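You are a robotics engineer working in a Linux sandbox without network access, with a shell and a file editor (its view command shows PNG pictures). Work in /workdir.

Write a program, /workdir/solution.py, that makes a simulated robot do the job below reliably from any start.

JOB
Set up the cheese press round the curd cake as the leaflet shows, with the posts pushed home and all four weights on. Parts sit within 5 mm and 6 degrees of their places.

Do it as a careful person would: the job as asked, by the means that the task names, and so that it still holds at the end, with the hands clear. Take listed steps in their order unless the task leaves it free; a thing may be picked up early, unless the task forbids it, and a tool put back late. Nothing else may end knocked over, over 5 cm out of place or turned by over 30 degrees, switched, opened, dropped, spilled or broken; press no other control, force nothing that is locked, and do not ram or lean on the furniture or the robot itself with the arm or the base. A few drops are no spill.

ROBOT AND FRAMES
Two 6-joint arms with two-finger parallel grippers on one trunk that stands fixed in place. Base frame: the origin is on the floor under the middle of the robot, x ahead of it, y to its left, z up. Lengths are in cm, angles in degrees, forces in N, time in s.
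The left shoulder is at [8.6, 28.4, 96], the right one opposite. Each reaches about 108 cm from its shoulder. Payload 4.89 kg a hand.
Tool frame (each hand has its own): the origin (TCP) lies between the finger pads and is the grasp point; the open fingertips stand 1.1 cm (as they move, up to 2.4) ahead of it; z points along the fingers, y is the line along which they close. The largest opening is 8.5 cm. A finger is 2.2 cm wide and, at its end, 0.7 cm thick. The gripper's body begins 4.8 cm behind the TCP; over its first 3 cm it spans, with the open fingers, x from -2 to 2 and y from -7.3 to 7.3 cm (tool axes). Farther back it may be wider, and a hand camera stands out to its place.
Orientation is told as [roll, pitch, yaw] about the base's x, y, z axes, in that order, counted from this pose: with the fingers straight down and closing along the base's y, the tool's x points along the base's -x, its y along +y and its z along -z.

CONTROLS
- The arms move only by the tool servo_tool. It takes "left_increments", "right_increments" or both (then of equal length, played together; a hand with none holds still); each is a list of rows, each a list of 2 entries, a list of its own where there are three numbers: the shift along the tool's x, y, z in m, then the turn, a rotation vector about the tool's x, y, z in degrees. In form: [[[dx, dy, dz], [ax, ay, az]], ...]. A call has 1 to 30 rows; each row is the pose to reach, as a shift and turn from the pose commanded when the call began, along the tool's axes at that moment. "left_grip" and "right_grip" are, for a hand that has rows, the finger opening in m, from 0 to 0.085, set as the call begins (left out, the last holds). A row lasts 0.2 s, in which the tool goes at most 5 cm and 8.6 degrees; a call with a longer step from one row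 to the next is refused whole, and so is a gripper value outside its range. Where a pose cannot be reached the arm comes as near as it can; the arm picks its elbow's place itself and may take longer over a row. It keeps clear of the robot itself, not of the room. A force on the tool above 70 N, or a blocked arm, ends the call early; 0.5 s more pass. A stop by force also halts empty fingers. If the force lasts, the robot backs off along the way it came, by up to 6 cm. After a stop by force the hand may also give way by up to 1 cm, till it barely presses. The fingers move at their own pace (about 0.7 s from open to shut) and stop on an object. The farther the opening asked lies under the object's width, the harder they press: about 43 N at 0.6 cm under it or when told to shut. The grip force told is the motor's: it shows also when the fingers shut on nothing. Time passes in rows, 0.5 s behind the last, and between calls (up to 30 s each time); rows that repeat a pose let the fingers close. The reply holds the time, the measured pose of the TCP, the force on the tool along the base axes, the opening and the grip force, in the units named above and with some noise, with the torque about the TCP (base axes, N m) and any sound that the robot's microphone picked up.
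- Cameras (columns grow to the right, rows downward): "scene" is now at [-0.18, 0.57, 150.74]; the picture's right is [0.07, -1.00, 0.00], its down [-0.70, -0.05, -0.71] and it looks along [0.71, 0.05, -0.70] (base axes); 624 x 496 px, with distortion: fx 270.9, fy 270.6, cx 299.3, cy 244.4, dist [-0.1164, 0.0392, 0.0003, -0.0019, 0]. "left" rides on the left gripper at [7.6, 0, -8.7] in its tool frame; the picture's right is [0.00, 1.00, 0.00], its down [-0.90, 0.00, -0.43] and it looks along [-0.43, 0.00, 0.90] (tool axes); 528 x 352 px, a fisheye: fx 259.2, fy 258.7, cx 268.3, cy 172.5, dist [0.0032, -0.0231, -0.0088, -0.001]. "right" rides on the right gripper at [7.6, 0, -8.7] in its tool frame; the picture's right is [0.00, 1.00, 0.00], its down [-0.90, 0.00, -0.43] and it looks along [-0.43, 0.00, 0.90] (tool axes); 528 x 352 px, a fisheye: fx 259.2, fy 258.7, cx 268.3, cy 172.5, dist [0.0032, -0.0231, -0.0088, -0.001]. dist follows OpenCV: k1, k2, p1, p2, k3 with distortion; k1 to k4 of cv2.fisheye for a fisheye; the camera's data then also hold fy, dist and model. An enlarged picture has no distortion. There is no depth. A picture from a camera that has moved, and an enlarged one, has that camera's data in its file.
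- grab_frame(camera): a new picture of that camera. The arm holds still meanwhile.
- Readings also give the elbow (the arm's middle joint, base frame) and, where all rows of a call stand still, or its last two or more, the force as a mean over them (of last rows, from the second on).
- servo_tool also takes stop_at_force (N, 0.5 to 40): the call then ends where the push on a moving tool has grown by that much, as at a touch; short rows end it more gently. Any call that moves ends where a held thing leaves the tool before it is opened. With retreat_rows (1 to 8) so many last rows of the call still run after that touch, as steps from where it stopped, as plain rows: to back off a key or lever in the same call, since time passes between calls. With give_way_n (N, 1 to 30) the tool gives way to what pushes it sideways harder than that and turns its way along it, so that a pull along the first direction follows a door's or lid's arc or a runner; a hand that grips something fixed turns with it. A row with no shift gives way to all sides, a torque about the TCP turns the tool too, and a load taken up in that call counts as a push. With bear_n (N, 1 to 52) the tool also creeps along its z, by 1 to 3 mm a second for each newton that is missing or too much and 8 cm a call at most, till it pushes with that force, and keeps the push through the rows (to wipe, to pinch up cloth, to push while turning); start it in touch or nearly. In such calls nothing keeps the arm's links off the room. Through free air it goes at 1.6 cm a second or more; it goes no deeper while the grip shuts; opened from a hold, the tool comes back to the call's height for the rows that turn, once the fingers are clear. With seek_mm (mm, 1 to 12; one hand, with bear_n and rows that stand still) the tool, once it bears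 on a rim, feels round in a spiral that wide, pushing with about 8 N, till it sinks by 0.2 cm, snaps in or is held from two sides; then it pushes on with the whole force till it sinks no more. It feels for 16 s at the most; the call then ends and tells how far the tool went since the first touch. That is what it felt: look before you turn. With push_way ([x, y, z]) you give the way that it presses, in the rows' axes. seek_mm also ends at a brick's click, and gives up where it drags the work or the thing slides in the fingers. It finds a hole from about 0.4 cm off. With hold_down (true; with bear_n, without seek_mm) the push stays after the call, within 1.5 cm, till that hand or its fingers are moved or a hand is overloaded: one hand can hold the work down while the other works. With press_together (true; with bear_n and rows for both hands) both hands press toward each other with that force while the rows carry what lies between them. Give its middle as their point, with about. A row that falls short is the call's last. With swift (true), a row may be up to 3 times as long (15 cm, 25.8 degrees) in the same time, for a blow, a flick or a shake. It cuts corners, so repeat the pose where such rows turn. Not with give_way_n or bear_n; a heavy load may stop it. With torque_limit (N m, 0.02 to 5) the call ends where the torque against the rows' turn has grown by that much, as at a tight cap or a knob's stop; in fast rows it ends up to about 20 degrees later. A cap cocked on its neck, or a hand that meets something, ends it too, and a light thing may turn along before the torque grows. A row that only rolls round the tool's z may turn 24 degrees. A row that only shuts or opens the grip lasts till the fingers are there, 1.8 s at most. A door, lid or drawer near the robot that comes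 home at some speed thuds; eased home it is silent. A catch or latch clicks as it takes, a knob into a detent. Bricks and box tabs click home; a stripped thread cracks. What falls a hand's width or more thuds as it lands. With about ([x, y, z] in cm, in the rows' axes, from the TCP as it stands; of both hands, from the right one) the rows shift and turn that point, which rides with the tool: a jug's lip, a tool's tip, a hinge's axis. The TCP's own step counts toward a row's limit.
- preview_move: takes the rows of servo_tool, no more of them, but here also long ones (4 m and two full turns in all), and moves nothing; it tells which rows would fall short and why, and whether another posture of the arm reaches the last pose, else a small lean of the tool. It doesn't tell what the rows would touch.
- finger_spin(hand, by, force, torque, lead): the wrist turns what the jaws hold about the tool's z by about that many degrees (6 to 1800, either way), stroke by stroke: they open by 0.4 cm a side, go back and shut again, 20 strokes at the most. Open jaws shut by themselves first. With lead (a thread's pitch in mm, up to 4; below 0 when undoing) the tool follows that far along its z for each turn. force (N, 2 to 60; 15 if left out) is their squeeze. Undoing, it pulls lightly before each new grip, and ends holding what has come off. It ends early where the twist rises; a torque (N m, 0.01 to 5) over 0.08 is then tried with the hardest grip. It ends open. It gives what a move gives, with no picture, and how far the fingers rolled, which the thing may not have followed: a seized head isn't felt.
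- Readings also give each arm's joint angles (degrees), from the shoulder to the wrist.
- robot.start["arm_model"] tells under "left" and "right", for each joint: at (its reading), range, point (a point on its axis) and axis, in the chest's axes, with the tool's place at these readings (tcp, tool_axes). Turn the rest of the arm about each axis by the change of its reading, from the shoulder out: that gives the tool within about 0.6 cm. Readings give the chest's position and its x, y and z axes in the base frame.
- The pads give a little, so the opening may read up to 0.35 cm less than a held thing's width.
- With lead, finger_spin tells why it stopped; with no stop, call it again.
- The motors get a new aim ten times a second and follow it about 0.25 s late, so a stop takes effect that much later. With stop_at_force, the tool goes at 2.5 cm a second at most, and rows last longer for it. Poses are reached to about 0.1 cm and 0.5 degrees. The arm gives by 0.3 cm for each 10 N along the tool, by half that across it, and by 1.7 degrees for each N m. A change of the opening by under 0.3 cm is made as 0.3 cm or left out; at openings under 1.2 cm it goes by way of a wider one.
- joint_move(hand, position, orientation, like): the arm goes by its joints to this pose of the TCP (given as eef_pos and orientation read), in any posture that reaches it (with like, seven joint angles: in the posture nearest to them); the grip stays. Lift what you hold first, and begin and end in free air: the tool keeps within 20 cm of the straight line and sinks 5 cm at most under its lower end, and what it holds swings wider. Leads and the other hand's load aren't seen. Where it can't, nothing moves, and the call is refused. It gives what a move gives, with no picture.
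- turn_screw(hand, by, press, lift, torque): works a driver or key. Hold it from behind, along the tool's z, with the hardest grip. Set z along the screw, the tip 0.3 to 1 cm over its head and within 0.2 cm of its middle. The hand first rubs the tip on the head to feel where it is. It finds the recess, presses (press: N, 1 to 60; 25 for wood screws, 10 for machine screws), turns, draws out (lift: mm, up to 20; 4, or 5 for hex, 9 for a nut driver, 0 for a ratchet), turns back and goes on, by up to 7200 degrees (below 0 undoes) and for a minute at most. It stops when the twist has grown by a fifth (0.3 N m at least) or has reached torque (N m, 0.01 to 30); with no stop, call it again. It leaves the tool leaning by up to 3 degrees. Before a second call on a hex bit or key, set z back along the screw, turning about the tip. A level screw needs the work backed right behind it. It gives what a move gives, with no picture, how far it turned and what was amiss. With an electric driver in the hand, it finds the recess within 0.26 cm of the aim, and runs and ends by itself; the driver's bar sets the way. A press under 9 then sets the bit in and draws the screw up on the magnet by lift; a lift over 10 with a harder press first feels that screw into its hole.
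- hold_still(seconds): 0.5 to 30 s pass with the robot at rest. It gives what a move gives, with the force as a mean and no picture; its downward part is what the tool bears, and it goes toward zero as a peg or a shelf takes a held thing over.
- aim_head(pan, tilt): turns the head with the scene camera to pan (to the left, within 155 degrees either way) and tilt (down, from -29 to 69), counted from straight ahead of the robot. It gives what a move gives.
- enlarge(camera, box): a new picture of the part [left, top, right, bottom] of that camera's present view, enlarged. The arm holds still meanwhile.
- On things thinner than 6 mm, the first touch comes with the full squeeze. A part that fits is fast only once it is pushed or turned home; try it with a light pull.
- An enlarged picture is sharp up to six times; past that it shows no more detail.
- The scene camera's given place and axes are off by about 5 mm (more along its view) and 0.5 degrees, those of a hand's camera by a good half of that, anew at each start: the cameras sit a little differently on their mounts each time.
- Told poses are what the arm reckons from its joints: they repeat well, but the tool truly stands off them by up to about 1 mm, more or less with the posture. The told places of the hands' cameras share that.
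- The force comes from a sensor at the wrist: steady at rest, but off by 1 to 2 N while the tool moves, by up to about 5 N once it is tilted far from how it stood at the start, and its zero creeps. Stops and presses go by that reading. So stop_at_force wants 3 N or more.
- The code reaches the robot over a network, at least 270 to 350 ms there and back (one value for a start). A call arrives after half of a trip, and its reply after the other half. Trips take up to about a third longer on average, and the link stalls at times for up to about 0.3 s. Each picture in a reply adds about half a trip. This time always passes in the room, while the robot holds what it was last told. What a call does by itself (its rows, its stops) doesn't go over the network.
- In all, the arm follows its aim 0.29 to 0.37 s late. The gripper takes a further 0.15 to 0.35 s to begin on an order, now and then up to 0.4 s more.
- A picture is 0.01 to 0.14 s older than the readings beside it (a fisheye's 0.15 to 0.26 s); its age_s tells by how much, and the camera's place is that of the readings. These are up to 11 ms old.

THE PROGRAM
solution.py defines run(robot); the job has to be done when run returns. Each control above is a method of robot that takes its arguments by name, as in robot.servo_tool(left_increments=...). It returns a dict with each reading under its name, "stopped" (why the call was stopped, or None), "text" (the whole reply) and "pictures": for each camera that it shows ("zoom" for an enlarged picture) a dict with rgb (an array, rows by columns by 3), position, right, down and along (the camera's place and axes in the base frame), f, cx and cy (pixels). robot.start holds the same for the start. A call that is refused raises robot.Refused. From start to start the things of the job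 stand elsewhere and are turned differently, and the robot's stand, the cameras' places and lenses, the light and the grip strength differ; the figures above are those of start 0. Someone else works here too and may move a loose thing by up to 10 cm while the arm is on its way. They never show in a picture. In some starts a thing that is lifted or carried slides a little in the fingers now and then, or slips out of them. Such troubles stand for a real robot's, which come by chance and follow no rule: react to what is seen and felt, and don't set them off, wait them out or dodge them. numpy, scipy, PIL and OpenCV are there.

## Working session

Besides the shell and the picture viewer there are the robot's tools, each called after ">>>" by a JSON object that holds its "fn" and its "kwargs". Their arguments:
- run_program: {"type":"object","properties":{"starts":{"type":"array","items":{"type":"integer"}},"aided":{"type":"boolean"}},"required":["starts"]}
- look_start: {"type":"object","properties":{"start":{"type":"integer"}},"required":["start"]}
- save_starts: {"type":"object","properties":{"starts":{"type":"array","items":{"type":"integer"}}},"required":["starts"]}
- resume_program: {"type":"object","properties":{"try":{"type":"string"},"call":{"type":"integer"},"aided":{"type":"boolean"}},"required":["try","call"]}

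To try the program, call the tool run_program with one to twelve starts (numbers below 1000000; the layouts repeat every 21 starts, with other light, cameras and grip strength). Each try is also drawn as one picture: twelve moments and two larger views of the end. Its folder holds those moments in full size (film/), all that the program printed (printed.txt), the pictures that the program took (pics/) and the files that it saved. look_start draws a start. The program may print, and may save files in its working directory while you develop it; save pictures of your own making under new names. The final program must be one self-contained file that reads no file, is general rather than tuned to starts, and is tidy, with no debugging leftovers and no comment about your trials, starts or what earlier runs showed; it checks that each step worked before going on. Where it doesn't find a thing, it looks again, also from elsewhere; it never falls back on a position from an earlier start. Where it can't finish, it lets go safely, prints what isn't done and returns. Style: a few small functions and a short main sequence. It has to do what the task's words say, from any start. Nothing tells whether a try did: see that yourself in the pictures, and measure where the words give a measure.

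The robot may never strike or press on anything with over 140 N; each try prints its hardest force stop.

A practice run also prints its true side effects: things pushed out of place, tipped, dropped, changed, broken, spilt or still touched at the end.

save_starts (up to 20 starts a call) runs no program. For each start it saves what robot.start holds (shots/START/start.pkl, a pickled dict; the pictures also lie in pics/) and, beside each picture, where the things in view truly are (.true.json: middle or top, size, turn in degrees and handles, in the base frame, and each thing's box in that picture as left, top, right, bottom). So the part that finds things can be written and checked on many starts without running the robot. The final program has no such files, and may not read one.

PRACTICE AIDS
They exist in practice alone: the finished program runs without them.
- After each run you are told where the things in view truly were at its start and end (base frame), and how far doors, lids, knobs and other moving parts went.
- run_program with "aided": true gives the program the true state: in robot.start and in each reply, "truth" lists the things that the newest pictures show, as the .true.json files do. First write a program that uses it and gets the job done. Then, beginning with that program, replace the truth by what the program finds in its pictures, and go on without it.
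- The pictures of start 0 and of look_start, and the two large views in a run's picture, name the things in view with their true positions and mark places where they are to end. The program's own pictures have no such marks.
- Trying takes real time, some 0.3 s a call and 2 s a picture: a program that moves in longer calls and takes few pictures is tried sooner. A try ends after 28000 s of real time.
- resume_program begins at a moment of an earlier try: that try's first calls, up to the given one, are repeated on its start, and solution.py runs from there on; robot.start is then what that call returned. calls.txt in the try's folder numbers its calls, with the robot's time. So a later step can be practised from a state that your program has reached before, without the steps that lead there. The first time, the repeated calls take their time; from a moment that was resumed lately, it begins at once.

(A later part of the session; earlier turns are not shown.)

```bash
cd /workdir; cat src/1_parts.py src/2_view.py
```

```text
"""Sets up the cheese press as its leaflet shows. Lengths are in cm, angles in degrees."""
import itertools

import cv2
import numpy as np
from scipy.sparse.csgraph import dijkstra
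from scipy.spatial.transform import Rotation

UP = np.array([0.0, 0.0, 1.0])


class Trouble(Exception):
    """A step did not go as planned."""


class Lost(Trouble):
    """The part in question is not where it was thought to be."""


# ---------------------------------------------------------------- poses

def pose(position, rotation=np.eye(3)):
    T = np.eye(4)
    T[:3, :3], T[:3, 3] = rotation, position
    return T


def turn(axes, angles):
    return Rotation.from_euler(axes, angles, degrees=True).as_matrix()


def apply(T, points):
    return np.asarray(points) @ T[:3, :3].T + T[:3, 3]


def shifted(T, shift):
    return pose(T[:3, 3] + shift, T[:3, :3])


def heading(T):
    return np.degrees(np.arctan2(T[1, 0], T[0, 0]))


def lean(T):
    return np.degrees(np.arccos(np.clip(T[2, 2], -1, 1)))


def wrap(angle, period=360.0):
    return (angle + period / 2) % period - period / 2


def unit(v):
    return v / (np.linalg.norm(v, axis=-1, keepdims=True) + 1e-12)


def circle(radius, z, count=48, centre=(0, 0)):
    a = np.linspace(0, 2 * np.pi, count, endpoint=False)
    return np.c_[centre[0] + radius * np.cos(a), centre[1] + radius * np.sin(a), np.full(count, z)]


# ---------------------------------------------------------------- the parts

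class Shape:
    """A turned profile of (radius, height) corners and/or a plate with four holes.

    The origin lies under the middle. The profile runs outward, up and back inward.
    """
    CELL, FAR = 0.025, 9.0

    def __init__(self, colour, profile=(), plate=None, holes=None, studs=()):
        self.colour, self.plate, self.studs = colour, plate, studs
        self.profile = np.array(profile, float).reshape(-1, 2)
        self.holes = [(i * holes[0], j * holes[1]) for i in (-1, 1) for j in (-1, 1)] if holes else []
        self.bore = holes[2] if holes else 0
        self.radius, self.height = self.profile.max(0) if profile else (0, plate[2])
        self.extent = np.hypot(*plate[:2]) if plate else self.radius
        if profile:
            size = np.array([self.height + 2 * self.FAR, self.radius + self.FAR]) / self.CELL
            solid = np.zeros(size.astype(int), np.uint8)
            cv2.fillPoly(solid, [np.round((self.profile + [0, self.FAR]) / self.CELL).astype(np.int32)], 1)
            outside, inside = (cv2.distanceTransform(m, cv2.DIST_L2, 0) for m in (1 - solid, solid))
            self.field = (outside - inside) * self.CELL

    def distance(self, points):
        """Signed distance of points (own frame) from the surface, up to FAR."""
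        distance = np.full(points.shape[:-1], self.FAR)
        if len(self.profile):
            row = np.clip((points[..., 2] + self.FAR) / self.CELL + 0.5, 0, len(self.field) - 1)
            col = np.minimum(np.hypot(points[..., 0], points[..., 1]) / self.CELL + 0.5, self.field.shape[1] - 1)
            distance = self.field[row.astype(int), col.astype(int)]
        if self.plate:
            half = np.array(self.plate) * [1, 1, 0.5]
            beyond = np.abs(points - half * UP) - half
            box = np.linalg.norm(np.maximum(beyond, 0), axis=-1) + np.minimum(beyond.max(-1), 0)
            distance = np.minimum(distance, box)
        for stud in self.studs:
            distance = np.minimum(distance, np.linalg.norm(points - stud, axis=-1) - 0.65)
        return distance

    def skin(self):
        """Points spread over the outside."""
        if self.plate:
            x, y, z = self.plate
            return np.array(list(itertools.product(np.linspace(-x, x, 9), np.linspace(-y, y, 8), [0, z])))
        heights = np.linspace(0, self.height, int(self.height / 2) + 2)
        return np.vstack([circle(self.radius, z, int(4 + 3 * self.radius)) for z in heights] + [[0, 0, 0]])

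    def edges(self, eye):
        """Points and tangents of the outlines and creases that face the eye (own frame)."""
        found = []

        def line(a, b):
            count = int(np.clip(np.linalg.norm(b - a) / 0.35, 2, 30))
            steps = (np.arange(count)[:, None] + 0.5) / count
            found.append((a + steps * (b - a), np.tile(unit(b - a), (count, 1))))

        sides = np.roll(self.profile, -1, 0) - self.profile
        normals = unit(np.c_[sides[:, 1], -sides[:, 0]])
        for k, (r, z) in enumerate(self.profile):
            if r == 0:
                continue
            points = circle(r, z, 64 if r > 1.5 else 24)
            out = unit(points * [1, 1, 0])
            faces = [((n[0] * out + n[1] * UP) * (eye - points)).sum(1) > 0 for n in (normals[k - 1], normals[k])]
            crease = normals[k - 1] @ normals[k] < 0.6
            keep = (faces[0] != faces[1]) | (faces[0] & crease)
            found.append((points[keep], np.cross(UP, out)[keep]))
            if normals[k, 0] > 0.2 and np.linalg.norm(sides[k]) > 0.5:
                cosine = (r - normals[k, 1] / normals[k, 0] * (eye[2] - z)) / np.hypot(*eye[:2])
                for sign in (-1, 1) if abs(cosine) < 1 else ():
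                    a = np.arctan2(eye[1], eye[0]) + sign * np.arccos(cosine)
                    line(*[np.array([p[0] * np.cos(a), p[0] * np.sin(a), p[1]])
                           for p in (self.profile[k], self.profile[k] + sides[k])])
        if self.plate:
            corners = np.array([[1, 1, 1], [-1, 1, 1], [-1, -1, 1], [1, -1, 1]]) * self.plate
            for a, b in zip(corners, np.roll(corners, -1, 0)):
                line(a, b)
            for hole in self.holes:
                points = circle(self.bore, self.plate[2], 24, hole)
                found.append((points, np.cross(UP, unit(points - points.mean(0)))))
        return np.vstack([f[0] for f in found]), np.vstack([f[1] for f in found])


def tube(bore, radius, height):
    return [(bore, 0), (radius, 0), (radius, height), (bore, height)]


SHAPES = {
    "base": Shape("brown", plate=(8.8, 7.2, 3.2), holes=(6.6, 5.1, 0.72), studs=circle(5.5, 3.5, 4)),
    "pan": Shape("blue", [(0, 0), (5, 0), (5, 1.97), (4.7, 1.97), (4.7, 0.35), (2.93, 0.35), (2.8, 0.7), (0, 0.7)]),
    "curd": Shape("cream", [(0, 0), (2.45, 0), (2.8, 0.45), (2.8, 4.55), (2.45, 5), (0, 5)]),
    "mould": Shape("dark", tube(3.07, 3.36, 7.5)),
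    "follower": Shape("yellow", [(0, 0), (2.75, 0), (2.95, 0.2), (2.95, 1.2), (0.89, 1.2),
                                 (0.89, 3.3), (0.7, 3.6), (0, 3.6)]),
    "block": Shape("green", tube(0.98, 1.99, 5)),
    "post": Shape("orange", [(0, 0), (0.4, 0), (0.7, 0.8), (0.7, 18.4), (0.35, 19.2), (0, 19.2)]),
    "board": Shape("yellow", [(0, 1), (0.6, 1), (0.6, 11.5), (0.38, 12.2), (0, 12.2)],
                   plate=(8.8, 7.2, 1.6), holes=(6.6, 5.1, 0.77)),
    "large weight": Shape("dark", tube(0.72, 2.79, 2.73)),
    "small weight": Shape("red", tube(0.72, 2.29, 2.09)),
    "rack": Shape("orange", plate=(5.5, 5.5, 4.5), holes=(3.0, 3.0, 0.8)),
    "leaflet": Shape("white", plate=(15.3, 21.5, 0.1)),
    "saucer": Shape("white", [(0, 0), (3.5, 0), (5.2, 0.7), (0, 0.7)]),
}


class Part:
    def __init__(self, kind, T):
        self.kind, self.shape, self.T = kind, SHAPES[kind], T
        self.squash = np.eye(4)

    @property
    def at(self):
        return self.T[:3, 3]

    @property
    def middle(self):
        return self.point(z=self.shape.height / 2)

    def point(self, x=0.0, y=0.0, z=0.0):
        return apply(self.T, [x, y, z])

    def skin(self):
        return apply(self.T, self.shape.skin())

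    def distance(self, points):
        return self.shape.distance(apply(np.linalg.inv(self.T @ self.squash), points))


# ---------------------------------------------------------------- pictures and model fitting

class View:
    """A picture with its camera. `mount` is the camera's shared correction: turn (rad), shift."""

    def __init__(self, picture, mount, robot_balls):
        self.data, self.mount, self.robot_balls = picture, mount, robot_balls
        self.rgb = np.asarray(picture["rgb"])
        self.told = pose(picture["position"], Rotation.from_matrix(
            np.c_[picture["right"], picture["down"], picture["along"]]).as_matrix())

    @property
    def T(self):
        return self.told @ pose(self.mount[3:], Rotation.from_rotvec(self.mount[:3]).as_matrix())

    @property
    def eye(self):
        return self.T[:3, 3]

    def project(self, points):
        c = self.data
        x, y, z = np.moveaxis(apply(np.linalg.inv(self.T), points), -1, 0)
        if c.get("model") == "fisheye":
            r = np.hypot(x, y) + 1e-9
            t = np.minimum(np.arctan2(r, z), 1.3)
            gain = t * np.polyval([*c["dist"][::-1], 1], t * t) / r
            x, y = x * gain, y * gain
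        else:
            x, y = x / np.maximum(z, 1e-3), y / np.maximum(z, 1e-3)
            if c.get("model") == "radial":
                k1, k2, p1, p2, k3 = c["dist"]
                r2 = x * x + y * y
                gain = np.polyval([k3, k2, k1, 1], r2)
                x, y = (x * gain + 2 * p1 * x * y + p2 * (r2 + 2 * x * x),
                        y * gain + 2 * p2 * x * y + p1 * (r2 + 2 * y * y))
        return np.stack([c["f"] * x + c["cx"], c.get("fy", c["f"]) * y + c["cy"]], -1)

    def covers(self, uv):
        height, width = self.rgb.shape[:2]
        inside = ((uv > 2) & (uv < [width - 3, height - 3])).all(-1)
        if self.data.get("model") == "fisheye":
            inside &= np.hypot(uv[..., 0] - self.data["cx"], uv[..., 1] - self.data["cy"]) < 0.95 * self.data["f"]
        return inside

    def pixels_per_cm(self, point):
        return np.linalg.norm(self.project(point + 0.1 * self.T[:3, 1]) - self.project(point)) * 10

    def sees(self, points, parts):
        """Which points are in the picture and hidden neither by the robot nor by these parts."""
        seen = self.covers(self.project(points))
        way, span = unit(self.eye - points), np.linalg.norm(self.eye - points, axis=1)
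        centres, radii = self.robot_balls[:, :3] - self.eye, self.robot_balls[:, 3]
        along = -way @ centres.T
        off2 = (centres ** 2).sum(1) - along ** 2
        seen &= ~((off2 < radii ** 2) & (along > radii) & (along - radii < span[:, None])).any(1)
        for part in parts:
            size = np.hypot(part.shape.extent, part.shape.height / 2)
            to_middle = part.middle - points
            mid = (to_middle * way).sum(1)
            near = seen & (mid > -size) & ((to_middle ** 2).sum(1) - mid ** 2 < size ** 2)
            steps = np.clip(mid[near, None] + np.arange(-size, size, 0.15), 0.1, span[near, None])
            rays = points[near, None] + steps[..., None] * way[near, None]
            seen[near] = (part.distance(rays) > -0.06).all(1)
        return seen

    def outline(self, part, others=()):
        """The part's visible edge points, their tangents and their normals in the picture."""
        T = part.T @ part.squash
        points, tangents = part.shape.edges(apply(np.linalg.inv(T), self.eye))
        points, tangents = apply(T, points), tangents @ T[:3, :3].T
        seen = self.sees(points, {part, *others})
        points, tangents = points[seen], tangents[seen]
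        along = unit(self.project(points + 0.05 * tangents) - self.project(points))
        return points, along[:, ::-1] * [1, -1]


def sample(image, uv):
    flat = uv.reshape(-1, uv.shape[-2], 2).astype(np.float32)
    values = cv2.remap(image, flat, None, cv2.INTER_LINEAR, borderMode=cv2.BORDER_REPLICATE)
    return values.reshape(uv.shape[:-1] + image.shape[2:])


def edge_offsets(view, points, normals, reach):
    """How far (px) along each normal the likeliest edge within reach (cm) lies, and its weight."""
    scale = view.pixels_per_cm(points.mean(0))
    half = max(2.0, reach * scale)
    blur = max(0.7, 0.025 * scale)
    image = cv2.GaussianBlur(np.log(view.rgb.astype(np.float32) + 25), (0, 0), blur)
    steps = np.linspace(-half - 1, half + 1, 41)
    lines = view.project(points)[:, None] + steps[:, None] * normals[:, None]
    profile = sum(sample(image, lines + side * blur * normals[:, None, ::-1] * [1, -1]) for side in (-1.5, 0, 1.5)) / 3
    slope = np.linalg.norm(np.gradient(profile, steps, axis=1), axis=2) * blur
    before, here, after = slope[:, :-2], slope[:, 1:-1], slope[:, 2:]
    strength = here / (here + 0.08) * ((here >= before) & (here > after))
    best = np.argmax(strength * np.exp(-(steps[1:-1] / half) ** 2), axis=1)
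    a, b, c, weight = (v[np.arange(len(best)), best] for v in (before, here, after, strength))
    offset = steps[best + 1] + (steps[1] - steps[0]) * 0.5 * (a - c) / np.minimum(a - 2 * b + c, -1e-9)
    return offset, weight * (b > 0.025), scale


def edge_equations(view, part, others, reach):
    """Weighted linear equations for small moves of the part and of the camera's mount."""
    points, normals = view.outline(part, others)
    if len(points) < 8:
        return None
    offset, weight, scale = edge_offsets(view, points, normals, reach)
    uv = view.project(points)
    gain = np.stack([((view.project(points + 0.01 * e) - uv) * normals).sum(1) for e in np.eye(3)], 1) * 100
    for_part = np.c_[np.cross(points - part.middle, gain), gain]
    local, local_gain = apply(np.linalg.inv(view.T), points), gain @ view.T[:3, :3]
    for_mount = -np.c_[np.cross(local, local_gain), local_gain]
    noise = np.hypot(0.5, 0.3 * reach * scale)
    return for_part / noise, for_mount / noise, offset / noise, weight


def fit(freedoms, views, others=(), reaches=(0.5, 0.3, 0.2, 0.12, 0.12), mounts=(), play=0.4):
    """Moves parts, and the given camera mounts, until their edges lie on those in the views.

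    freedoms maps each part to how far it may go: (lean, turn, shift along the table, up); play is the mounts'.
    """
    parts = list(freedoms)
    spread = np.concatenate(
        [[*np.radians([f[0], f[0], f[1] * bool(p.shape.plate)]), f[2], f[2], f[3]] for p, f in freedoms.items()]
        + [[play / 50] * 3 + [play] * 3] * len(mounts))
    moved = np.zeros(len(spread))
    for reach in reaches:
        rows, offsets, weights = [np.zeros((0, len(spread)))], [[]], [[]]
        for view, (k, part) in itertools.product(views, enumerate(parts)):
            equations = edge_equations(view, part, [*parts, *others], reach)
            if equations:
                block = np.zeros((len(equations[2]), len(spread)))
                block[:, 6 * k:6 * k + 6] = equations[0]
                for m, mount in enumerate(mounts, len(parts)):
                    block[:, 6 * m:6 * m + 6] = equations[1] * (mount is view.mount)
                rows.append(block * spread), offsets.append(equations[2]), weights.append(equations[3])
        A, b, w = np.vstack(rows), np.concatenate(offsets), np.concatenate(weights)
        step = np.zeros(len(spread))
        for _ in range(6):
            Aw = A.T * (0.3 * w / (1 + (A @ step - b) ** 2))
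            step = np.linalg.solve(Aw @ A + np.eye(len(spread)), Aw @ b - moved)
        moved += step
        moves = (step * spread).reshape(-1, 6)
        for part, move in zip(parts, moves):
            middle = part.middle
            part.T = pose(middle + move[3:], Rotation.from_rotvec(move[:3]).as_matrix()) @ shifted(part.T, -middle)
        for mount, move in zip(mounts, moves[len(parts):]):
            mount += move


def support(view, part, others=(), reach=0.1):
    """The share of the part's visible edges that the picture bears out, and how many are visible."""
    points, normals = view.outline(part, others)
    if len(points) < 8:
        return 0.0, 0
    offset, weight, scale = edge_offsets(view, points, normals, 2 * reach)
    return np.mean((weight > 0) & (np.abs(offset) < max(1.0, reach * scale))), len(points)
```

```bash
cd /workdir; cat src/3_find.py src/4_arm.py src/5_plan.py
```

```text
# ---------------------------------------------------------------- finding things

# Bounds of log red/green, log green/blue and log brightness, against the table top's.
COLOURS = {"brown": ((0.15, 0.0, -1.3), (0.55, 0.35, -0.2)), "orange": ((0.08, 0.15, -0.8), (0.5, 0.6, 0.3)),
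           "yellow": ((-0.16, 0.06, -0.2), (0.2, 0.55, 0.7)), "cream": ((-0.22, -0.12, 0.05), (0.05, 0.35, 0.9)),
           "white": ((-0.32, -0.32, 0.0), (-0.06, -0.04, 1.0)), "blue": ((-0.8, -0.6, -0.6), (-0.15, -0.17, 0.6)),
           "green": ((-1.0, -0.02, -1.2), (-0.28, 0.55, 0.3)), "red": ((0.3, -0.45, -1.3), (2.2, 0.12, 0.2)),
           "dark": ((-0.22, -0.32, -2.5), (0.14, 0.15, -0.38))}
WORK_AREA = np.array([[58, -66], [114, 66]])


def grid(area, step, height):
    x, y = np.meshgrid(*(np.arange(low, high, step) for low, high in np.transpose(area)))
    return np.c_[x.ravel(), y.ravel(), np.full(x.size, height)]


def colour_match(view, colour, table, known):
    """1 where the picture has this colour, else 0; a little where a known thing shows."""
    image = np.log(cv2.GaussianBlur(view.rgb, (0, 0), 0.8) + 8.0) @ [[1, 0, 1 / 3], [-1, 1, 1 / 3], [0, -1, 1 / 3]]
    spots = grid(WORK_AREA + [[4, 8], [-10, -8]], 2.0, table)
    image -= np.median(sample(image, view.project(spots[view.sees(spots, ())])), axis=0)
    match = cv2.inRange(image, *COLOURS[colour]).astype(np.float32) / 255
    for part in known:
        outline = view.project(part.skin())
        if view.covers(outline).any():
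            cv2.fillConvexPoly(match, cv2.convexHull(np.clip(outline, -3000, 3000).astype(np.int32)), 0.15)
    return match


def resting_poses(kind):
    """How a thing may stand on the table, at the origin."""
    if kind == "leaflet":
        return [pose(13 * UP, turn("yz", [-58, yaw])) for yaw in range(-20, 21, 2)]
    return [pose([0, 0, 0], turn("z", yaw)) for yaw in (range(0, 180, 4) if SHAPES[kind].plate else [0])]


def colour_fill(view, match, shape, T, shifts):
    """How much more of the colour lies within the outline than round it, for each shift of the pose."""
    skin = shape.skin()
    spokes = skin - skin.mean(0)
    inner, outer = (sample(match, view.project(shifts[:, None] + apply(T, points))).mean(1)
                    for points in (skin - 0.2 * spokes, skin + unit(spokes) * (1 + shape.extent / 8)))
    return inner - 0.5 * outer


def colour_guesses(view, match, kind, table):
    """The few spots of the table on which the thing's colour suggests that it stands."""
    shape, rests = SHAPES[kind], resting_poses(kind)
    spots = grid(WORK_AREA + [[0, 0], [12 * (kind == "leaflet"), 0]], 0.6 + shape.extent / 15, table)
    spots = spots[view.covers(view.project(spots + apply(rests[0], shape.height / 2 * UP)))]
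    scores = np.max([colour_fill(view, match, shape, T, spots) for T in rests[::8]], axis=0) if len(spots) else [0]
    guesses = []
    while len(guesses) < 4 and max(scores) > max(0.18, 0.5 * guesses[0][0] if guesses else 0):
        guesses.append((scores.max(), spots[scores.argmax()]))
        scores[np.linalg.norm(spots - guesses[-1][1], axis=1) < 1 + shape.extent] = 0
    return [spot for _, spot in guesses]


def snap(view, kind, poses, known, span):
    """Of these poses, each shifted along the table by up to span, the one with the most edges in the picture."""
    scale = view.pixels_per_cm(poses[0][:3, 3])
    blur, step = max(0.8, 0.06 * scale), 0.25 + span / 40
    image = cv2.GaussianBlur(np.log(view.rgb.astype(np.float32) + 25), (0, 0), blur)
    down, right = np.gradient(image * blur, axis=(0, 1))
    slopes = [np.linalg.norm(np.cos(a) * right + np.sin(a) * down, axis=2) for a in np.arange(8) * np.pi / 8]
    square = np.ones((2 * int(step * scale / 2) + 1,) * 2, np.uint8)
    edges = np.array([cv2.dilate(s / (s + 0.06), square) - across / (across + 0.06)
                      for s, across in zip(slopes, slopes[4:] + slopes[:4])])
    shifts, best = grid([[-span, -span], [span, span]], step, 0), (-np.inf, poses[0])
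    for T in poses:
        points, normals = view.outline(Part(kind, T), known)
        points, normals = points[::len(points) // 90 + 1], normals[::len(points) // 90 + 1]
        uv = view.project(shifts[:, None] + points)
        inside = view.covers(uv)
        col, row = np.moveaxis(np.round(uv * inside[..., None]).astype(int), -1, 0)
        way = np.round(np.arctan2(normals[:, 1], normals[:, 0]) * 8 / np.pi).astype(int) % 8
        scores = (edges[way, row, col] * inside).sum(1) / (len(points) + 10)
        best = max(best, (scores.max(), shifted(T, shifts[scores.argmax()])), key=lambda pair: pair[0])
    return best[1]


def evidence(part, views, known, reach=0.15):
    """The share of the part's edges that the views bear out; less where little of it shows."""
    shares, counts = np.transpose([support(view, part, known, reach) for view in views])
    return shares @ counts / (counts.sum() + 15)


def refuted(part, views, known):
    """Whether the part should show plainly in the views, but does not."""
    shares, counts = np.transpose([support(view, part, known, 0.15) for view in views])
    return counts.sum() > 25 and shares @ counts < 0.6 * counts.sum()


def overlaps(part, others):
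    return any(other.distance(part.skin()).min() < -0.5 or np.linalg.norm(other.middle - part.middle) < 1
               for other in others)


def find(kind, views, table, known):
    """The thing of this kind, other than the known ones, that the views bear out best, or None."""
    best, found = 0.0, None
    shape, loose = SHAPES[kind], 5 * (kind in ("curd", "leaflet"))
    for view in views:
        match = colour_match(view, shape.colour, table, known)
        for spot in colour_guesses(view, match, kind, table):
            part = Part(kind, snap(view, kind, [shifted(T, spot) for T in resting_poses(kind)], known, 2 + shape.extent / 6))
            fit({part: (loose, 3, 0.5, 0.2 + loose / 20)}, views, known, (0.6, 0.4, 0.3, 0.2))
            share, fill = evidence(part, views, known), colour_fill(view, match, shape, part.T, np.zeros((1, 3)))[0]
            if share > 0.55 and fill > 0.2 and share + 0.3 * fill > best and not overlaps(part, known):
                best, found = share + 0.3 * fill, part
    return found


# ---------------------------------------------------------------- the arms

FINGERS_DOWN = np.diag([-1.0, 1.0, -1.0])


def attitude(azimuth, tilt):
    """Fingers tilted from straight down toward the azimuth, with the camera on the upper side."""
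    return turn("ZY", [azimuth, -tilt]) @ FINGERS_DOWN @ turn("z", 180)


def fingertip(gap):
    """How far the fingertips stand ahead of the TCP."""
    return np.interp(gap, [1.4, 3.0, 5.6, 7.0, 8.5], [2.43, 2.38, 2.08, 1.7, 1.1])


def hand_balls(gap):
    """Balls (x, y, z, radius) that fill the gripper and its camera, in the tool frame."""
    y, z = gap / 2, fingertip(gap)
    half = [(0.72, y + 0.36, z - 0.38, 0.4), (0, y + 0.36, z - 0.38, 0.4), (0.45, y + 0.7, z - 1.2, 0.7),
            (0.3, y + 0.82, z - 2.2, 0.85), (0.3, y + 0.82, z - 3.2, 0.85), (0, 1, -6.8, 2), (0, 2.2, -8.8, 2)]
    half += list(np.linspace((1, y + 1.1, z - 4.5, 0.9), (1.1, 1.4, -8.2, 0.9), 4)[:3])
    half += list(np.linspace((0.7, y + 2.5, z - 5.2, 1.1), (0.7, 5.7 + 0.1 * gap, -8.4, 1.2), 4))
    balls = [np.multiply(b, [i, j, 1, 1]) for b in half for i in ((-1, 1) if b[0] else (1,)) for j in (-1, 1)]
    balls += [(*p, 1.4) for p in circle(2.6, -11.7, 8)]
    return np.array(balls + [(0, 0, -14.3, 4), (-4.3, 0, -9.8, 1.9), (-4.3, 0, -11.2, 1.9),
                             (8.1, 0, -10.3, 2), (5.3, 0, -11.6, 1)])


def between(A, B, shares):
    """Poses on the straight way from A to B."""
    shares = np.asarray(shares, float)[:, None]
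    twist = Rotation.from_matrix(A[:3, :3].T @ B[:3, :3]).as_rotvec()
    poses = np.tile(np.eye(4), (len(shares), 1, 1))
    poses[:, :3, :3] = A[:3, :3] @ Rotation.from_rotvec(shares * twist).as_matrix()
    poses[:, :3, 3] = A[:3, 3] + shares * (B[:3, 3] - A[:3, 3])
    return poses


def separation(A, B):
    """Distance and angle between two poses."""
    return np.linalg.norm(B[:3, 3] - A[:3, 3]), np.degrees(Rotation.from_matrix(A[:3, :3].T @ B[:3, :3]).magnitude())


class Linkage:
    """An arm's geometry, in the posture with the elbow up."""

    def __init__(self, model, chest):
        points, across = np.array(model["point"]), np.array(model["axis"][1])
        self.origin = chest + points[0]
        self.sides = (points - points[0]) @ across
        flat = points - self.sides[:, None] * across
        self.upper, self.fore = np.linalg.norm(np.diff(flat[2:5], axis=0), axis=1)
        self.wrist = abs((points[6] - points[5]) @ model["axis"][5])
        self.tool = abs((np.array(model["tcp"]) - points[5]) @ np.array(model["tool_axes"])[2])
        self.roll_limit = model["range"][6][1]

    def solve(self, poses):
        """For tool poses: spare reach (below 0: not reached), the last joint's angle, balls round the links."""
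        x, z = poses[:, :3, 0], poses[:, :3, 2]
        hand = poses[:, :3, 3] - self.tool * z - self.origin
        span = np.maximum(np.hypot(hand[:, 0], hand[:, 1]), 20)
        a = np.arctan2(hand[:, 1], hand[:, 0]) - np.arcsin(self.sides[5] / span)
        ahead, across = np.c_[np.cos(a), np.sin(a), 0 * a], np.c_[-np.sin(a), np.cos(a), 0 * a]
        axis = unit(np.cross(z, across))
        wrist = hand - self.wrist * axis - self.sides[5] * across
        length = np.linalg.norm(wrist, axis=1)
        opening = np.arccos(np.clip((self.upper ** 2 + length ** 2 - self.fore ** 2) / (2 * self.upper * length), -1, 1))
        rise = (np.arcsin(wrist[:, 2] / length) + opening)[:, None]
        elbow = self.upper * (np.cos(rise) * ahead + np.sin(rise) * UP)
        roll = np.degrees(np.arctan2((np.cross(-axis, x) * z).sum(1), -(axis * x).sum(1)))
        fine = ((np.abs(roll) < self.roll_limit - 3) & (np.abs((z * across).sum(1)) < 0.9) & (length > 30)
                & ((axis * ahead).sum(1) > -0.2))
        spare = np.where(fine, self.upper + self.fore - 0.3 - length, -1)
        shoulder, offset, joint = self.sides[1] * across, self.sides[3] * across, hand - self.wrist * axis
        links = [(shoulder, elbow + shoulder, 5.8, 7), (elbow + shoulder, elbow, 6.2, 3),
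                 (elbow + offset, wrist + offset, 4.4, 14), (wrist - 2 * offset, joint, 4.4, 6),
                 (joint - 2.5 * axis, hand, 4.4, 6), (hand - 2.5 * z, hand + 7 * z, 4.3, 5)]
        centres = np.concatenate([np.linspace(p, q, n, axis=1) for p, q, _, n in links], 1) + self.origin
        radii = np.concatenate([[r] * n for _, _, r, n in links])
        return spare, roll, centres, radii

    def balls(self, poses, carried, padding=0.0):
        """Centres and radii of the links' balls and of balls that ride on the tool."""
        centres, radii = self.solve(poses)[2:]
        riding = carried[:, :3] @ poses[:, :3, :3].transpose(0, 2, 1) + poses[:, None, :3, 3]
        return np.concatenate([centres, riding], 1), np.r_[radii + padding, carried[:, 3]]


# ---------------------------------------------------------------- planning

# Width between the fingers, height of their lowest corner on the part, and distance from its middle.
GRIPS = {"pan": (0.3, 0.75, 4.85), "curd": (5.6, 1.7, 0), "mould": (6.72, 4.0, 0), "follower": (1.78, 1.6, 0),
         "block": (3.98, 2.3, 0), "post": (1.4, 14.6, 0), "board": (1.2, 7.6, 0),
         "large weight": (5.58, 0.3, 0), "small weight": (4.58, 0.3, 0)}
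TILTS = (15, 24, 32, 39, 46, 53, 60)
LIFT = 7.0
MARGIN = 1.0


def opening(kind, play=1.7):
    return min(GRIPS[kind][0] + play, 8.5)


def grasps(kind):
    """Tool poses in the part's frame, with their style (tilt, side) and azimuth."""
    width, low, reach = GRIPS[kind]
    found = []
    for tilt, side, azimuth in itertools.product(TILTS, {-reach, reach}, range(0, 360, 6)):
        R = attitude(azimuth, tilt)
        height = low + 1.3 * abs(R[2, 2]) + 1.1 * abs(R[2, 0])
        found.append((pose(height * UP + side * R[:, 1] - (fingertip(width) - 1.3) * R[:, 2], R), tilt, side, azimuth))
    return [np.array(column) for column in zip(*found)]


def carried_balls(kind, grasp):
    """The hand's balls together with the skin of the part that it holds (grasp: the tool in the part's frame)."""
    skin = apply(np.linalg.inv(grasp), SHAPES[kind].skin())
    return np.vstack([hand_balls(GRIPS[kind][0]), np.c_[skin, np.zeros(len(skin))]])


class Room:
    """What an arm has to keep clear of: the table, the things on it and whatever stands behind them."""

    def __init__(self, table, back, parts):
        self.table, self.back, self.parts = table, back, list(parts)

    def without(self, *parts):
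        return Room(self.table, self.back, [p for p in self.parts if p not in parts])

    def plus(self, *parts):
        return Room(self.table, self.back, [*self.parts, *parts])

    def clearance(self, arm, poses, balls):
        """The least gap to anything at each tool pose, up to 3; -1 where the pose is out of reach."""
        least = np.where(arm.solve(poses)[0] > 0, 3.0, -1.0)
        reached = least > 0
        centres, radii = arm.balls(poses[reached], balls, padding=0.3)
        gaps = np.minimum(centres[..., 2] - self.table + 1.5 * (radii < 1), self.back - centres[..., 0]) - radii
        for part in self.parts:
            size = np.hypot(part.shape.extent, part.shape.height / 2) + 3
            near = ((centres - part.middle) ** 2).sum(-1) < (size + radii) ** 2
            distance = np.full(near.shape, np.inf)
            distance[near] = part.distance(centres[near])
            gaps = np.minimum(gaps, distance - radii)
        least[reached] = np.minimum(gaps.min(1), 3.0)
        return least

    def is_free(self, arm, A, B, balls, margin=MARGIN):
        distance, angle = separation(A, B)
        poses = between(A, B, np.linspace(0, 1, int(distance / 1.2 + angle / 3) + 3))
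        return (self.clearance(arm, poses, balls) >= margin).all()

    def route(self, arm, start, goal, balls):
        """The shortest free way found from start to goal, as a list of poses, or None."""
        margin = min(MARGIN, *(self.clearance(arm, np.array([start, goal]), balls) - 0.15))
        if margin < -0.5:
            return None
        if self.is_free(arm, start, goal, balls, margin):
            return [goal]
        rng = np.random.default_rng(0)
        nodes = between(start, goal, np.clip(rng.uniform(-0.2, 1.2, 300), 0, 1))
        nodes[:, :3, 3] += rng.normal([-4, 0, 0], [8, 8, 0], (300, 3)) + rng.uniform(0, 22, (300, 1)) * UP
        nodes[:, :3, :3] = turn("z", rng.normal(0, 8, (300, 1))) @ nodes[:, :3, :3]
        nodes = np.concatenate([[shifted(T, rise * UP) for T in (start, goal) for rise in (3, 7, 12, 18)], nodes])
        nodes = np.concatenate([[start, goal], nodes[self.clearance(arm, nodes, balls) > 1.5][:70]])
        cost = np.linalg.norm(nodes[:, None, :3, 3] - nodes[:, :3, 3], axis=2) + 4
        cost[0, 1] = cost[1, 0] = np.inf
        checked = set()
        while len(checked) < 250:
            length, before = dijkstra(cost, indices=0, return_predecessors=True)
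            if np.isinf(length[1]):
                break
            way = [1]
            while way[0] != 0:
                way.insert(0, before[way[0]])
            for a, b in zip(way, way[1:]):
                if (a, b) not in checked:
                    checked.add((a, b))
                    if not self.is_free(arm, nodes[a], nodes[b], balls, margin):
                        cost[a, b] = cost[b, a] = np.inf
                        break
            else:
                return [nodes[k] for k in way[1:]]
        return None


def stance_costs(room, arm, part, tools, rise):
    """How awkward each tool pose on the part is, when it is entered and left from `rise` above; inf if unfit."""
    room, balls = room.plus(part), hand_balls(opening(part.kind))
    gap, spare = np.full(len(tools), 3.0), np.full(len(tools), 6.0)
    for height in np.linspace(0, rise, int(rise / 2.5) + 2):
        fit_so_far = gap > 0
        poses = tools[fit_so_far] + pose(height * UP) - np.eye(4)
        own = Room(-np.inf, np.inf, [part]).clearance(arm, poses, balls)
        rest = room.without(part).clearance(arm, poses, balls)
        gap[fit_so_far] = np.minimum(gap[fit_so_far], np.where(own > 0.3, rest, -1))
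        spare[fit_so_far] = np.minimum(spare[fit_so_far], arm.solve(poses)[0])
    roll = np.abs(arm.solve(tools)[1])
    cost = 3 / np.maximum(gap, 0.01) + 2 / (np.maximum(spare, 0) + 0.5) + 6 / np.maximum(arm.roll_limit - 3 - roll, 1)
    return np.where(gap > 0, cost + (180 - roll) / 90, np.inf)


def plan_taking(room, arms, part, goal, rise):
    """The arm and the grasp (part's frame) that best bring the part to the goal, entered from `rise` above."""
    room = room.without(part)
    local, tilt, side, azimuth = grasps(part.kind)
    alike = (tilt[:, None] == tilt) & (side[:, None] == side)
    if part.shape.plate:
        alike &= (azimuth[:, None] - azimuth) % 180 == 0
    options = []
    for arm in arms:
        taking = stance_costs(room, arm, part, part.T @ local, LIFT)
        setting = stance_costs(room, arm, Part(part.kind, goal), goal @ local, rise)
        twist = np.abs(arm.solve(part.T @ local)[1][:, None] - arm.solve(goal @ local)[1])
        cost = np.where(alike & (twist < 150), taking[:, None] + setting + twist / 150 + abs(tilt - 39) / 15, np.inf)
        options += [(cost[i, j], i, j, arm) for i, j in enumerate(cost.argmin(1)) if np.isfinite(cost[i, j])]
    for _, i, j, arm in sorted(options, key=lambda option: option[0])[:40:3]:
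        take, leave = shifted(part.T @ local[i], LIFT * UP), shifted(goal @ local[j], rise * UP)
        if room.route(arm, take, leave, carried_balls(part.kind, local[i])):
            return arm, local[i]
    return None


def plan_setting(room, arm, part, grasp, goal, rise):
    """How the held part is best turned about the upright at the goal, and the way to `rise` above it."""
    room = room.without(part)
    spins = np.array([pose([0, 0, 0], turn("z", a)) for a in range(0, 360, 180 if part.shape.plate else 6)])
    tools = goal @ spins @ grasp
    cost = stance_costs(room, arm, Part(part.kind, goal), tools, rise) + np.abs(arm.solve(tools)[1] - arm.roll()) / 150
    for k in np.argsort(cost)[:12]:
        way = np.isfinite(cost[k]) and room.route(arm, arm.T, shifted(tools[k], rise * UP), carried_balls(part.kind, grasp))
        if way:
            return spins[k], way
    return None
```

```bash
cd /workdir; cat src/6_rig.py src/7_bench.py
```

```text
# ---------------------------------------------------------------- driving the robot

CAMERA_PLACE = np.array([7.6, 0.0, -8.65])
CAMERA_AXES = np.array([[0, -0.903, -0.43], [1, 0, 0], [0, -0.43, 0.903]])


def eased(distance, angle, stride):
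    """Shares of a straight move, one to a row, that start and end slowly."""
    for count in itertools.count(1):
        speeds = np.minimum(np.minimum(np.arange(1, count + 1), np.arange(count, 0, -1)), 3)
        if max(distance / stride, angle / 7.5) * speeds.max() <= speeds.sum():
            return np.cumsum(speeds) / speeds.sum()


class Arm(Linkage):
    def __init__(self, rig, name):
        super().__init__(rig.reading["arm_model"][name], np.array(rig.reading["chest position"]))
        self.rig, self.name = rig, name
        self.home = np.array([44.0, np.sign(self.origin[1]) * 48, 112.0])

    def read(self, what):
        return np.array(self.rig.reading[f"{self.name}_{what}"], float)

    @property
    def T(self):
        return pose(self.read("eef_pos"), turn("xyz", self.read("orientation")) @ FINGERS_DOWN)

    @property
    def gap(self):
        return float(self.read("finger_gap"))

    @property
    def holds(self):
        return self.gap > 0.15 and self.read("gripper_force") > 0.8

    def roll(self, T=None):
        """The last joint's angle at a tool pose, or now."""
        return self.solve((self.T if T is None else T)[None])[1][0]

    def servo(self, poses, gap=None, **options):
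        """One call through these poses. Returns why it stopped early, or None."""
        steps = np.linalg.inv(self.T) @ np.array(poses)
        turns = Rotation.from_matrix(steps[:, :3, :3]).as_rotvec(degrees=True)
        options[f"{self.name}_increments"] = np.stack([steps[:, :3, 3] / 100, turns], 1).tolist()
        if gap is not None:
            options[f"{self.name}_grip"] = gap / 100
        return self.rig.call("servo_tool", **options)["stopped"]

    def move(self, goal, stride=4.0):
        """A straight move, `stride` to a row at most."""
        for _ in range(12):
            poses = between(self.T, goal, [*eased(*separation(self.T, goal), stride), 1])
            stopped = self.servo(poses[:30])
            if not stopped and len(poses) <= 30:
                return
            if stopped and not ("left the tool" in stopped and self.holds):
                break
        raise Trouble(f"the {self.name} arm did not get to its goal: {stopped}")

    def travel(self, way, stride=4.0):
        for goal in way:
            self.move(goal, stride)

    def rise(self, height):
        self.move(shifted(self.T, height * UP), 1.2)

    def settle(self, goal):
        """Corrects what a move left over."""
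        for _ in range(3):
            distance, angle = separation(self.T, goal)
            if distance > 0.08 or angle > 0.45:
                self.move(goal, 2.0)

    def lower(self, depth, force, stride):
        """Goes straight down, `stride` to a row, but no farther than till the push has grown by force."""
        top = self.T
        poses = [shifted(top, -d * UP) for d in np.linspace(0, depth, int(abs(depth) / stride) + 2)[1:]]
        for k in range(0, len(poses), 30):
            if self.servo(poses[k:k + 30], stop_at_force=force):
                break

    def grip(self, gap):
        self.servo([self.T] * 3, gap)

    def grip_softly(self, width):
        """Closes on something soft in small steps, till it is just held."""
        for gap in np.arange(width + 0.3, width - 1.5, -0.33):
            self.grip(gap)
            if self.read("gripper_force") > 2.6:
                return

    def parked(self, roll):
        """The home pose, fingers down, with the last joint at this angle."""
        T = pose(self.home, FINGERS_DOWN)
        return T @ pose([0, 0, 0], turn("z", roll - self.roll(T)))

    def roll_to(self, roll):
        self.travel([self.parked(r) for r in np.linspace(self.roll(), roll, int(abs(roll - self.roll()) / 150) + 2)[1:]])

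    def watch(self, point):
        """From home, turns the camera on the point, so that it sees it from the side."""
        way = point - self.home
        T = pose(self.home, turn("ZY", [np.degrees(np.arctan2(way[1], way[0])), -45]) @ FINGERS_DOWN)
        if separation(self.T, T)[1] > 5:
            self.roll_to(self.roll(T))
            self.move(T)


class Rig:
    """The robot: its arms, its cameras and its newest readings."""

    def __init__(self, robot):
        self.robot, self.reading = robot, dict(robot.start)
        self.arms = [Arm(self, "left"), Arm(self, "right")]
        self.mounts = {name: np.zeros(6) for name in ("left", "right", "scene")}
        self.lenses, self.snaps = dict(robot.start["pictures"]), 0

    def call(self, control, **arguments):
        try:
            reply = getattr(self.robot, control)(**arguments)
        except self.robot.Refused as refusal:
            raise Trouble(f"{control} was refused: {refusal}") from refusal
        self.reading.update(reply)
        self.snaps += "snap" in str(reply.get("heard"))
        return reply

    def view(self, camera, picture):
        balls = []
        for arm in self.arms:
            centres, radii = arm.balls(arm.T[None], hand_balls(arm.gap))
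            balls.append(np.c_[centres[0], radii + 0.15])
            if arm.name == camera:
                picture = {**picture, "position": apply(arm.T, CAMERA_PLACE)}
        return View(picture, self.mounts[camera], np.vstack(balls))

    def sight(self, camera):
        """What the camera takes in as it stands now, without a new picture."""
        picture = self.lenses[camera]
        for arm in self.arms:
            if arm.name == camera:
                picture = {**picture, **dict(zip(("right", "down", "along"), (arm.T[:3, :3] @ CAMERA_AXES).T))}
        return self.view(camera, picture)

    def aim_head(self, pan, tilt):
        self.call("aim_head", pan=pan, tilt=tilt)
        self.lenses["scene"] = self.call("grab_frame", camera="scene")["pictures"]["scene"]

    def look(self, camera, points):
        """An enlarged picture that holds these points as far as the camera takes them in."""
        sight = self.sight(camera)
        size = np.array(sight.rgb.shape[1::-1])
        uv = sight.project(np.asarray(points))
        half = np.clip(np.ptp(uv, axis=0) / 2 + 5, size / 11, size * [0.38, 0.5])
        middle = np.clip((uv.min(0) + uv.max(0)) / 2, half + size * [0.06, 0], size * [0.94, 1] - half)
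        box = [int(v) for v in (*(middle - half), *(middle + half))]
        return self.view(camera, self.call("enlarge", camera=camera, box=box)["pictures"]["zoom"])

# ---------------------------------------------------------------- keeping track of the table

THINGS = ["leaflet", "base", "rack", *["post"] * 4, "board", "pan", "block", "small weight", "small weight",
          "mould", "large weight", "large weight", "follower", "curd", "saucer"]
REACHES = (2.0, 1.5, 1.0, 0.6, 0.4, 0.3, 0.2, 0.15, 0.12)
FIXED = (0, 0, 0, 0)


def surroundings(parts, margin):
    """The corners of a box round these parts."""
    points = np.vstack([part.skin() for part in parts])
    return list(itertools.product(*zip(points.min(0) - margin, points.max(0) + margin)))


class Bench:
    """What stands where: `loose` things on the table, and the parts that are `seated` on the base."""

    def __init__(self, rig):
        self.rig, self.table, self.loose, self.seated = rig, 74.0, [], []

    @property
    def parts(self):
        return self.loose + self.seated

    def all(self, kind):
        return [part for part in self.parts if part.kind == kind]

    @property
    def base(self):
        if not self.all("base"):
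            raise Trouble("the base was not found")
        return self.all("base")[0]

    @property
    def room(self):
        back = max(part.at[0] + part.shape.extent for part in self.parts if part.kind != "leaflet") + 3.5
        return Room(self.table, back, self.parts)

    def missing(self):
        return [kind for k, kind in enumerate(THINGS) if len(self.all(kind)) < THINGS[:k + 1].count(kind)]

    def free_spots(self, part):
        """Poses on the table, between the other things, that have room for the part; the nearest first."""
        others = [other for other in self.parts if other is not part]
        hull = cv2.convexHull(np.vstack([p.skin()[:, :2] for p in self.parts if p.kind != "leaflet"]).astype(np.float32))
        spots = grid(WORK_AREA, 4, self.table)
        for spot in spots[np.argsort(np.linalg.norm(spots - part.at, axis=1))]:
            for yaw in (45, -45, 90, 0) if part.shape.plate else (0,):
                T = pose(spot, turn("z", heading(part.T) + yaw))
                skin = apply(T, part.shape.skin())
                if (cv2.pointPolygonTest(hull, spot[:2], True) > 0.7 * part.shape.extent
                        and all(other.distance(skin).min() > 2 for other in others)):
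                    yield T

    def overview(self):
        """The table in three enlarged pictures of the head's camera."""
        return [self.rig.look("scene", list(itertools.product([60, 112], [y - 24, y + 24], [self.table, self.table + 10])))
                for y in (45, 0, -45)]

    def side_views(self):
        """The table as the resting hands see it."""
        return [self.rig.look(arm.name, grid(WORK_AREA, 12, self.table)) for arm in self.rig.arms]

    def tour(self, arm):
        """Pictures of the arm's half of the table, from high above."""
        side, views = np.sign(arm.home[1]), []
        for x, y, R in ((70, 14, FINGERS_DOWN), (84, 40, attitude(-25 * side, 28)), (84, 8, attitude(-45 * side, 28))):
            T = pose([x, y * side, self.table + 34 + 8 * bool(self.seated)], R)
            if abs(arm.roll(T) - arm.roll()) > 90:
                arm.move(arm.parked(arm.roll()))
                arm.roll_to(arm.roll(T))
            arm.move(T)
            views.append(self.rig.look(arm.name, list(itertools.product([62, 108], T[1, 3] + [-25, 25], [self.table]))))
        arm.move(arm.parked(arm.roll()))
        arm.watch(self.base.at)
        return views

    def find_missing(self, views):
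        for kind in self.missing():
            if kind == "post":
                posts = [Part(kind, rack.T @ pose([*hole, 0.8])) for rack in self.all("rack") for hole in rack.shape.holes]
                posts = [post for post in posts if not overlaps(post, self.all(kind))]
                part = max(posts, key=lambda post: evidence(post, views, self.parts + posts), default=None)
                part = part if part and evidence(part, views, self.parts + posts) > 0.6 else None
            else:
                part = find(kind, views, self.table, self.parts)
            self.loose += [part] if part else []
            log('found',kind,part and part.at)

    def survey(self):
        """Finds all things, and with them the table's height and how the cameras sit on their mounts."""
        for arm in self.rig.arms:
            arm.travel([pose([*arm.T[:2, 3], arm.home[2]], FINGERS_DOWN), pose(arm.home, FINGERS_DOWN)])
            arm.grip(8.5)
        self.rig.aim_head(0, 42)
        views = self.overview()
        self.find_missing(views)
        views += [view for arm in self.rig.arms for view in self.tour(arm)] + self.side_views()
        firm = [part for part in self.loose if part.kind not in ("leaflet", "post", "curd", "saucer")]
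        mounts = list(self.rig.mounts.values())
        fit({part: (0, 2, 2, 0.3) for part in firm}, views, self.parts, REACHES, mounts)
        self.table = np.median([part.at[2] for part in firm])
        for part in firm:
            part.T[2, 3] = self.table
        fit({part: (0, 1, 0.3, 0) for part in firm}, views, self.parts, REACHES[-2:], mounts)
        self.loose = [part for part in firm if evidence(part, views, self.parts) > 0.8]
        self.find_missing(views)
        log('table',self.table,[np.r_[np.degrees(m[:3]),m[3:]] for m in mounts]); log(report(self,self.parts,views))

    def take_stock(self, doubted):
        """With the arms at rest: finds anew the doubted part and whatever is no longer where it was."""
        views = self.overview() + self.side_views()
        log('stock',[(p.kind[:3],int(100*evidence(p,views,self.parts))) for p in self.parts])
        self.loose = [part for part in self.loose if part is not doubted and not refuted(part, views, self.parts)]
        self.find_missing(views)
        if set(self.missing()) - {"saucer"}:
            self.find_missing(views + [view for arm in self.rig.arms for view in self.tour(arm)])

    def close_look(self, arm, part):
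        """Refines where a loose part stands, with the arm's camera."""
        view = self.rig.look(arm.name, surroundings([part], 3))
        before = part.at.copy()
        fit({part: ({"curd": 3, "post": 0.5}.get(part.kind, 0), 2, 0.5, 0.03)}, [view], self.parts)
        log('close_look',part.kind,part.at-before,report(self,[part],[view]),'near',[(p.kind[:3],int(100*a),b) for p in self.parts for a,b in [support(view,p,self.parts,.15)] if b>25 and a<.7])
        if refuted(part, [view], self.parts):
            raise Lost(f"the {part.kind} is not where it was seen")

    def measure(self, part, guides, grasp):
        """Measures a part and its guides against the base with all three cameras. Returns the evidence.

        A small part's lean shows badly, so it is changed only if nothing else fits the pictures.
        """
        views = [self.rig.look(camera, surroundings([part, self.base, *guides], 1)) for camera in self.rig.mounts]
        for view in views:
            view.mount = view.mount.copy()
        mounts, tool = [view.mount for view in views], part.T @ grasp
        before=part.T.copy(); gb=[g.at.copy() for g in guides]
        freedoms = {part: (3 * (max(part.shape.extent, part.shape.height / 2) > 3), 3, 0.5, 0.5),
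                    **{guide: (0.3, 0.3, 0.1, 0.1) for guide in guides}, self.base: FIXED}
        fit(freedoms, views, self.parts, REACHES[3:], mounts, play=0.12)
        if refuted(self.base, views, self.parts):
            raise Trouble("the base is not where it was seen")
        share, best = evidence(part, views, self.parts, 0.1), part.T
        share0=share
        for pitch in (0, 5, -5, 10, -10, 16, -16) if share < 0.78 else ():
            part.T = tool @ pose([0, 0, 0], turn("y", pitch)) @ np.linalg.inv(grasp)
            fit({part: (6, 6, 0.7, 0.7)}, views, self.parts, REACHES[1:])
            if evidence(part, views, self.parts, 0.1) > share + 0.05:
                share, best = evidence(part, views, self.parts, 0.1), part.T
        part.T = best
        log('press',part.kind,part.at-before[:3,3],'lean',part.T[:2,2]*57.3,[(round(a,2).item(),b) for a,b in [support(v,part,self.parts) for v in views] if b],report(self,[part],views,self.base),'guide',*[g.at-b for g,b in zip(guides[:1],gb)],'base',round(evidence(self.base,views,self.parts),2),f'SEARCHED {share0:.2f} {share:.2f}' if share0<.78 else '')
        return share
```

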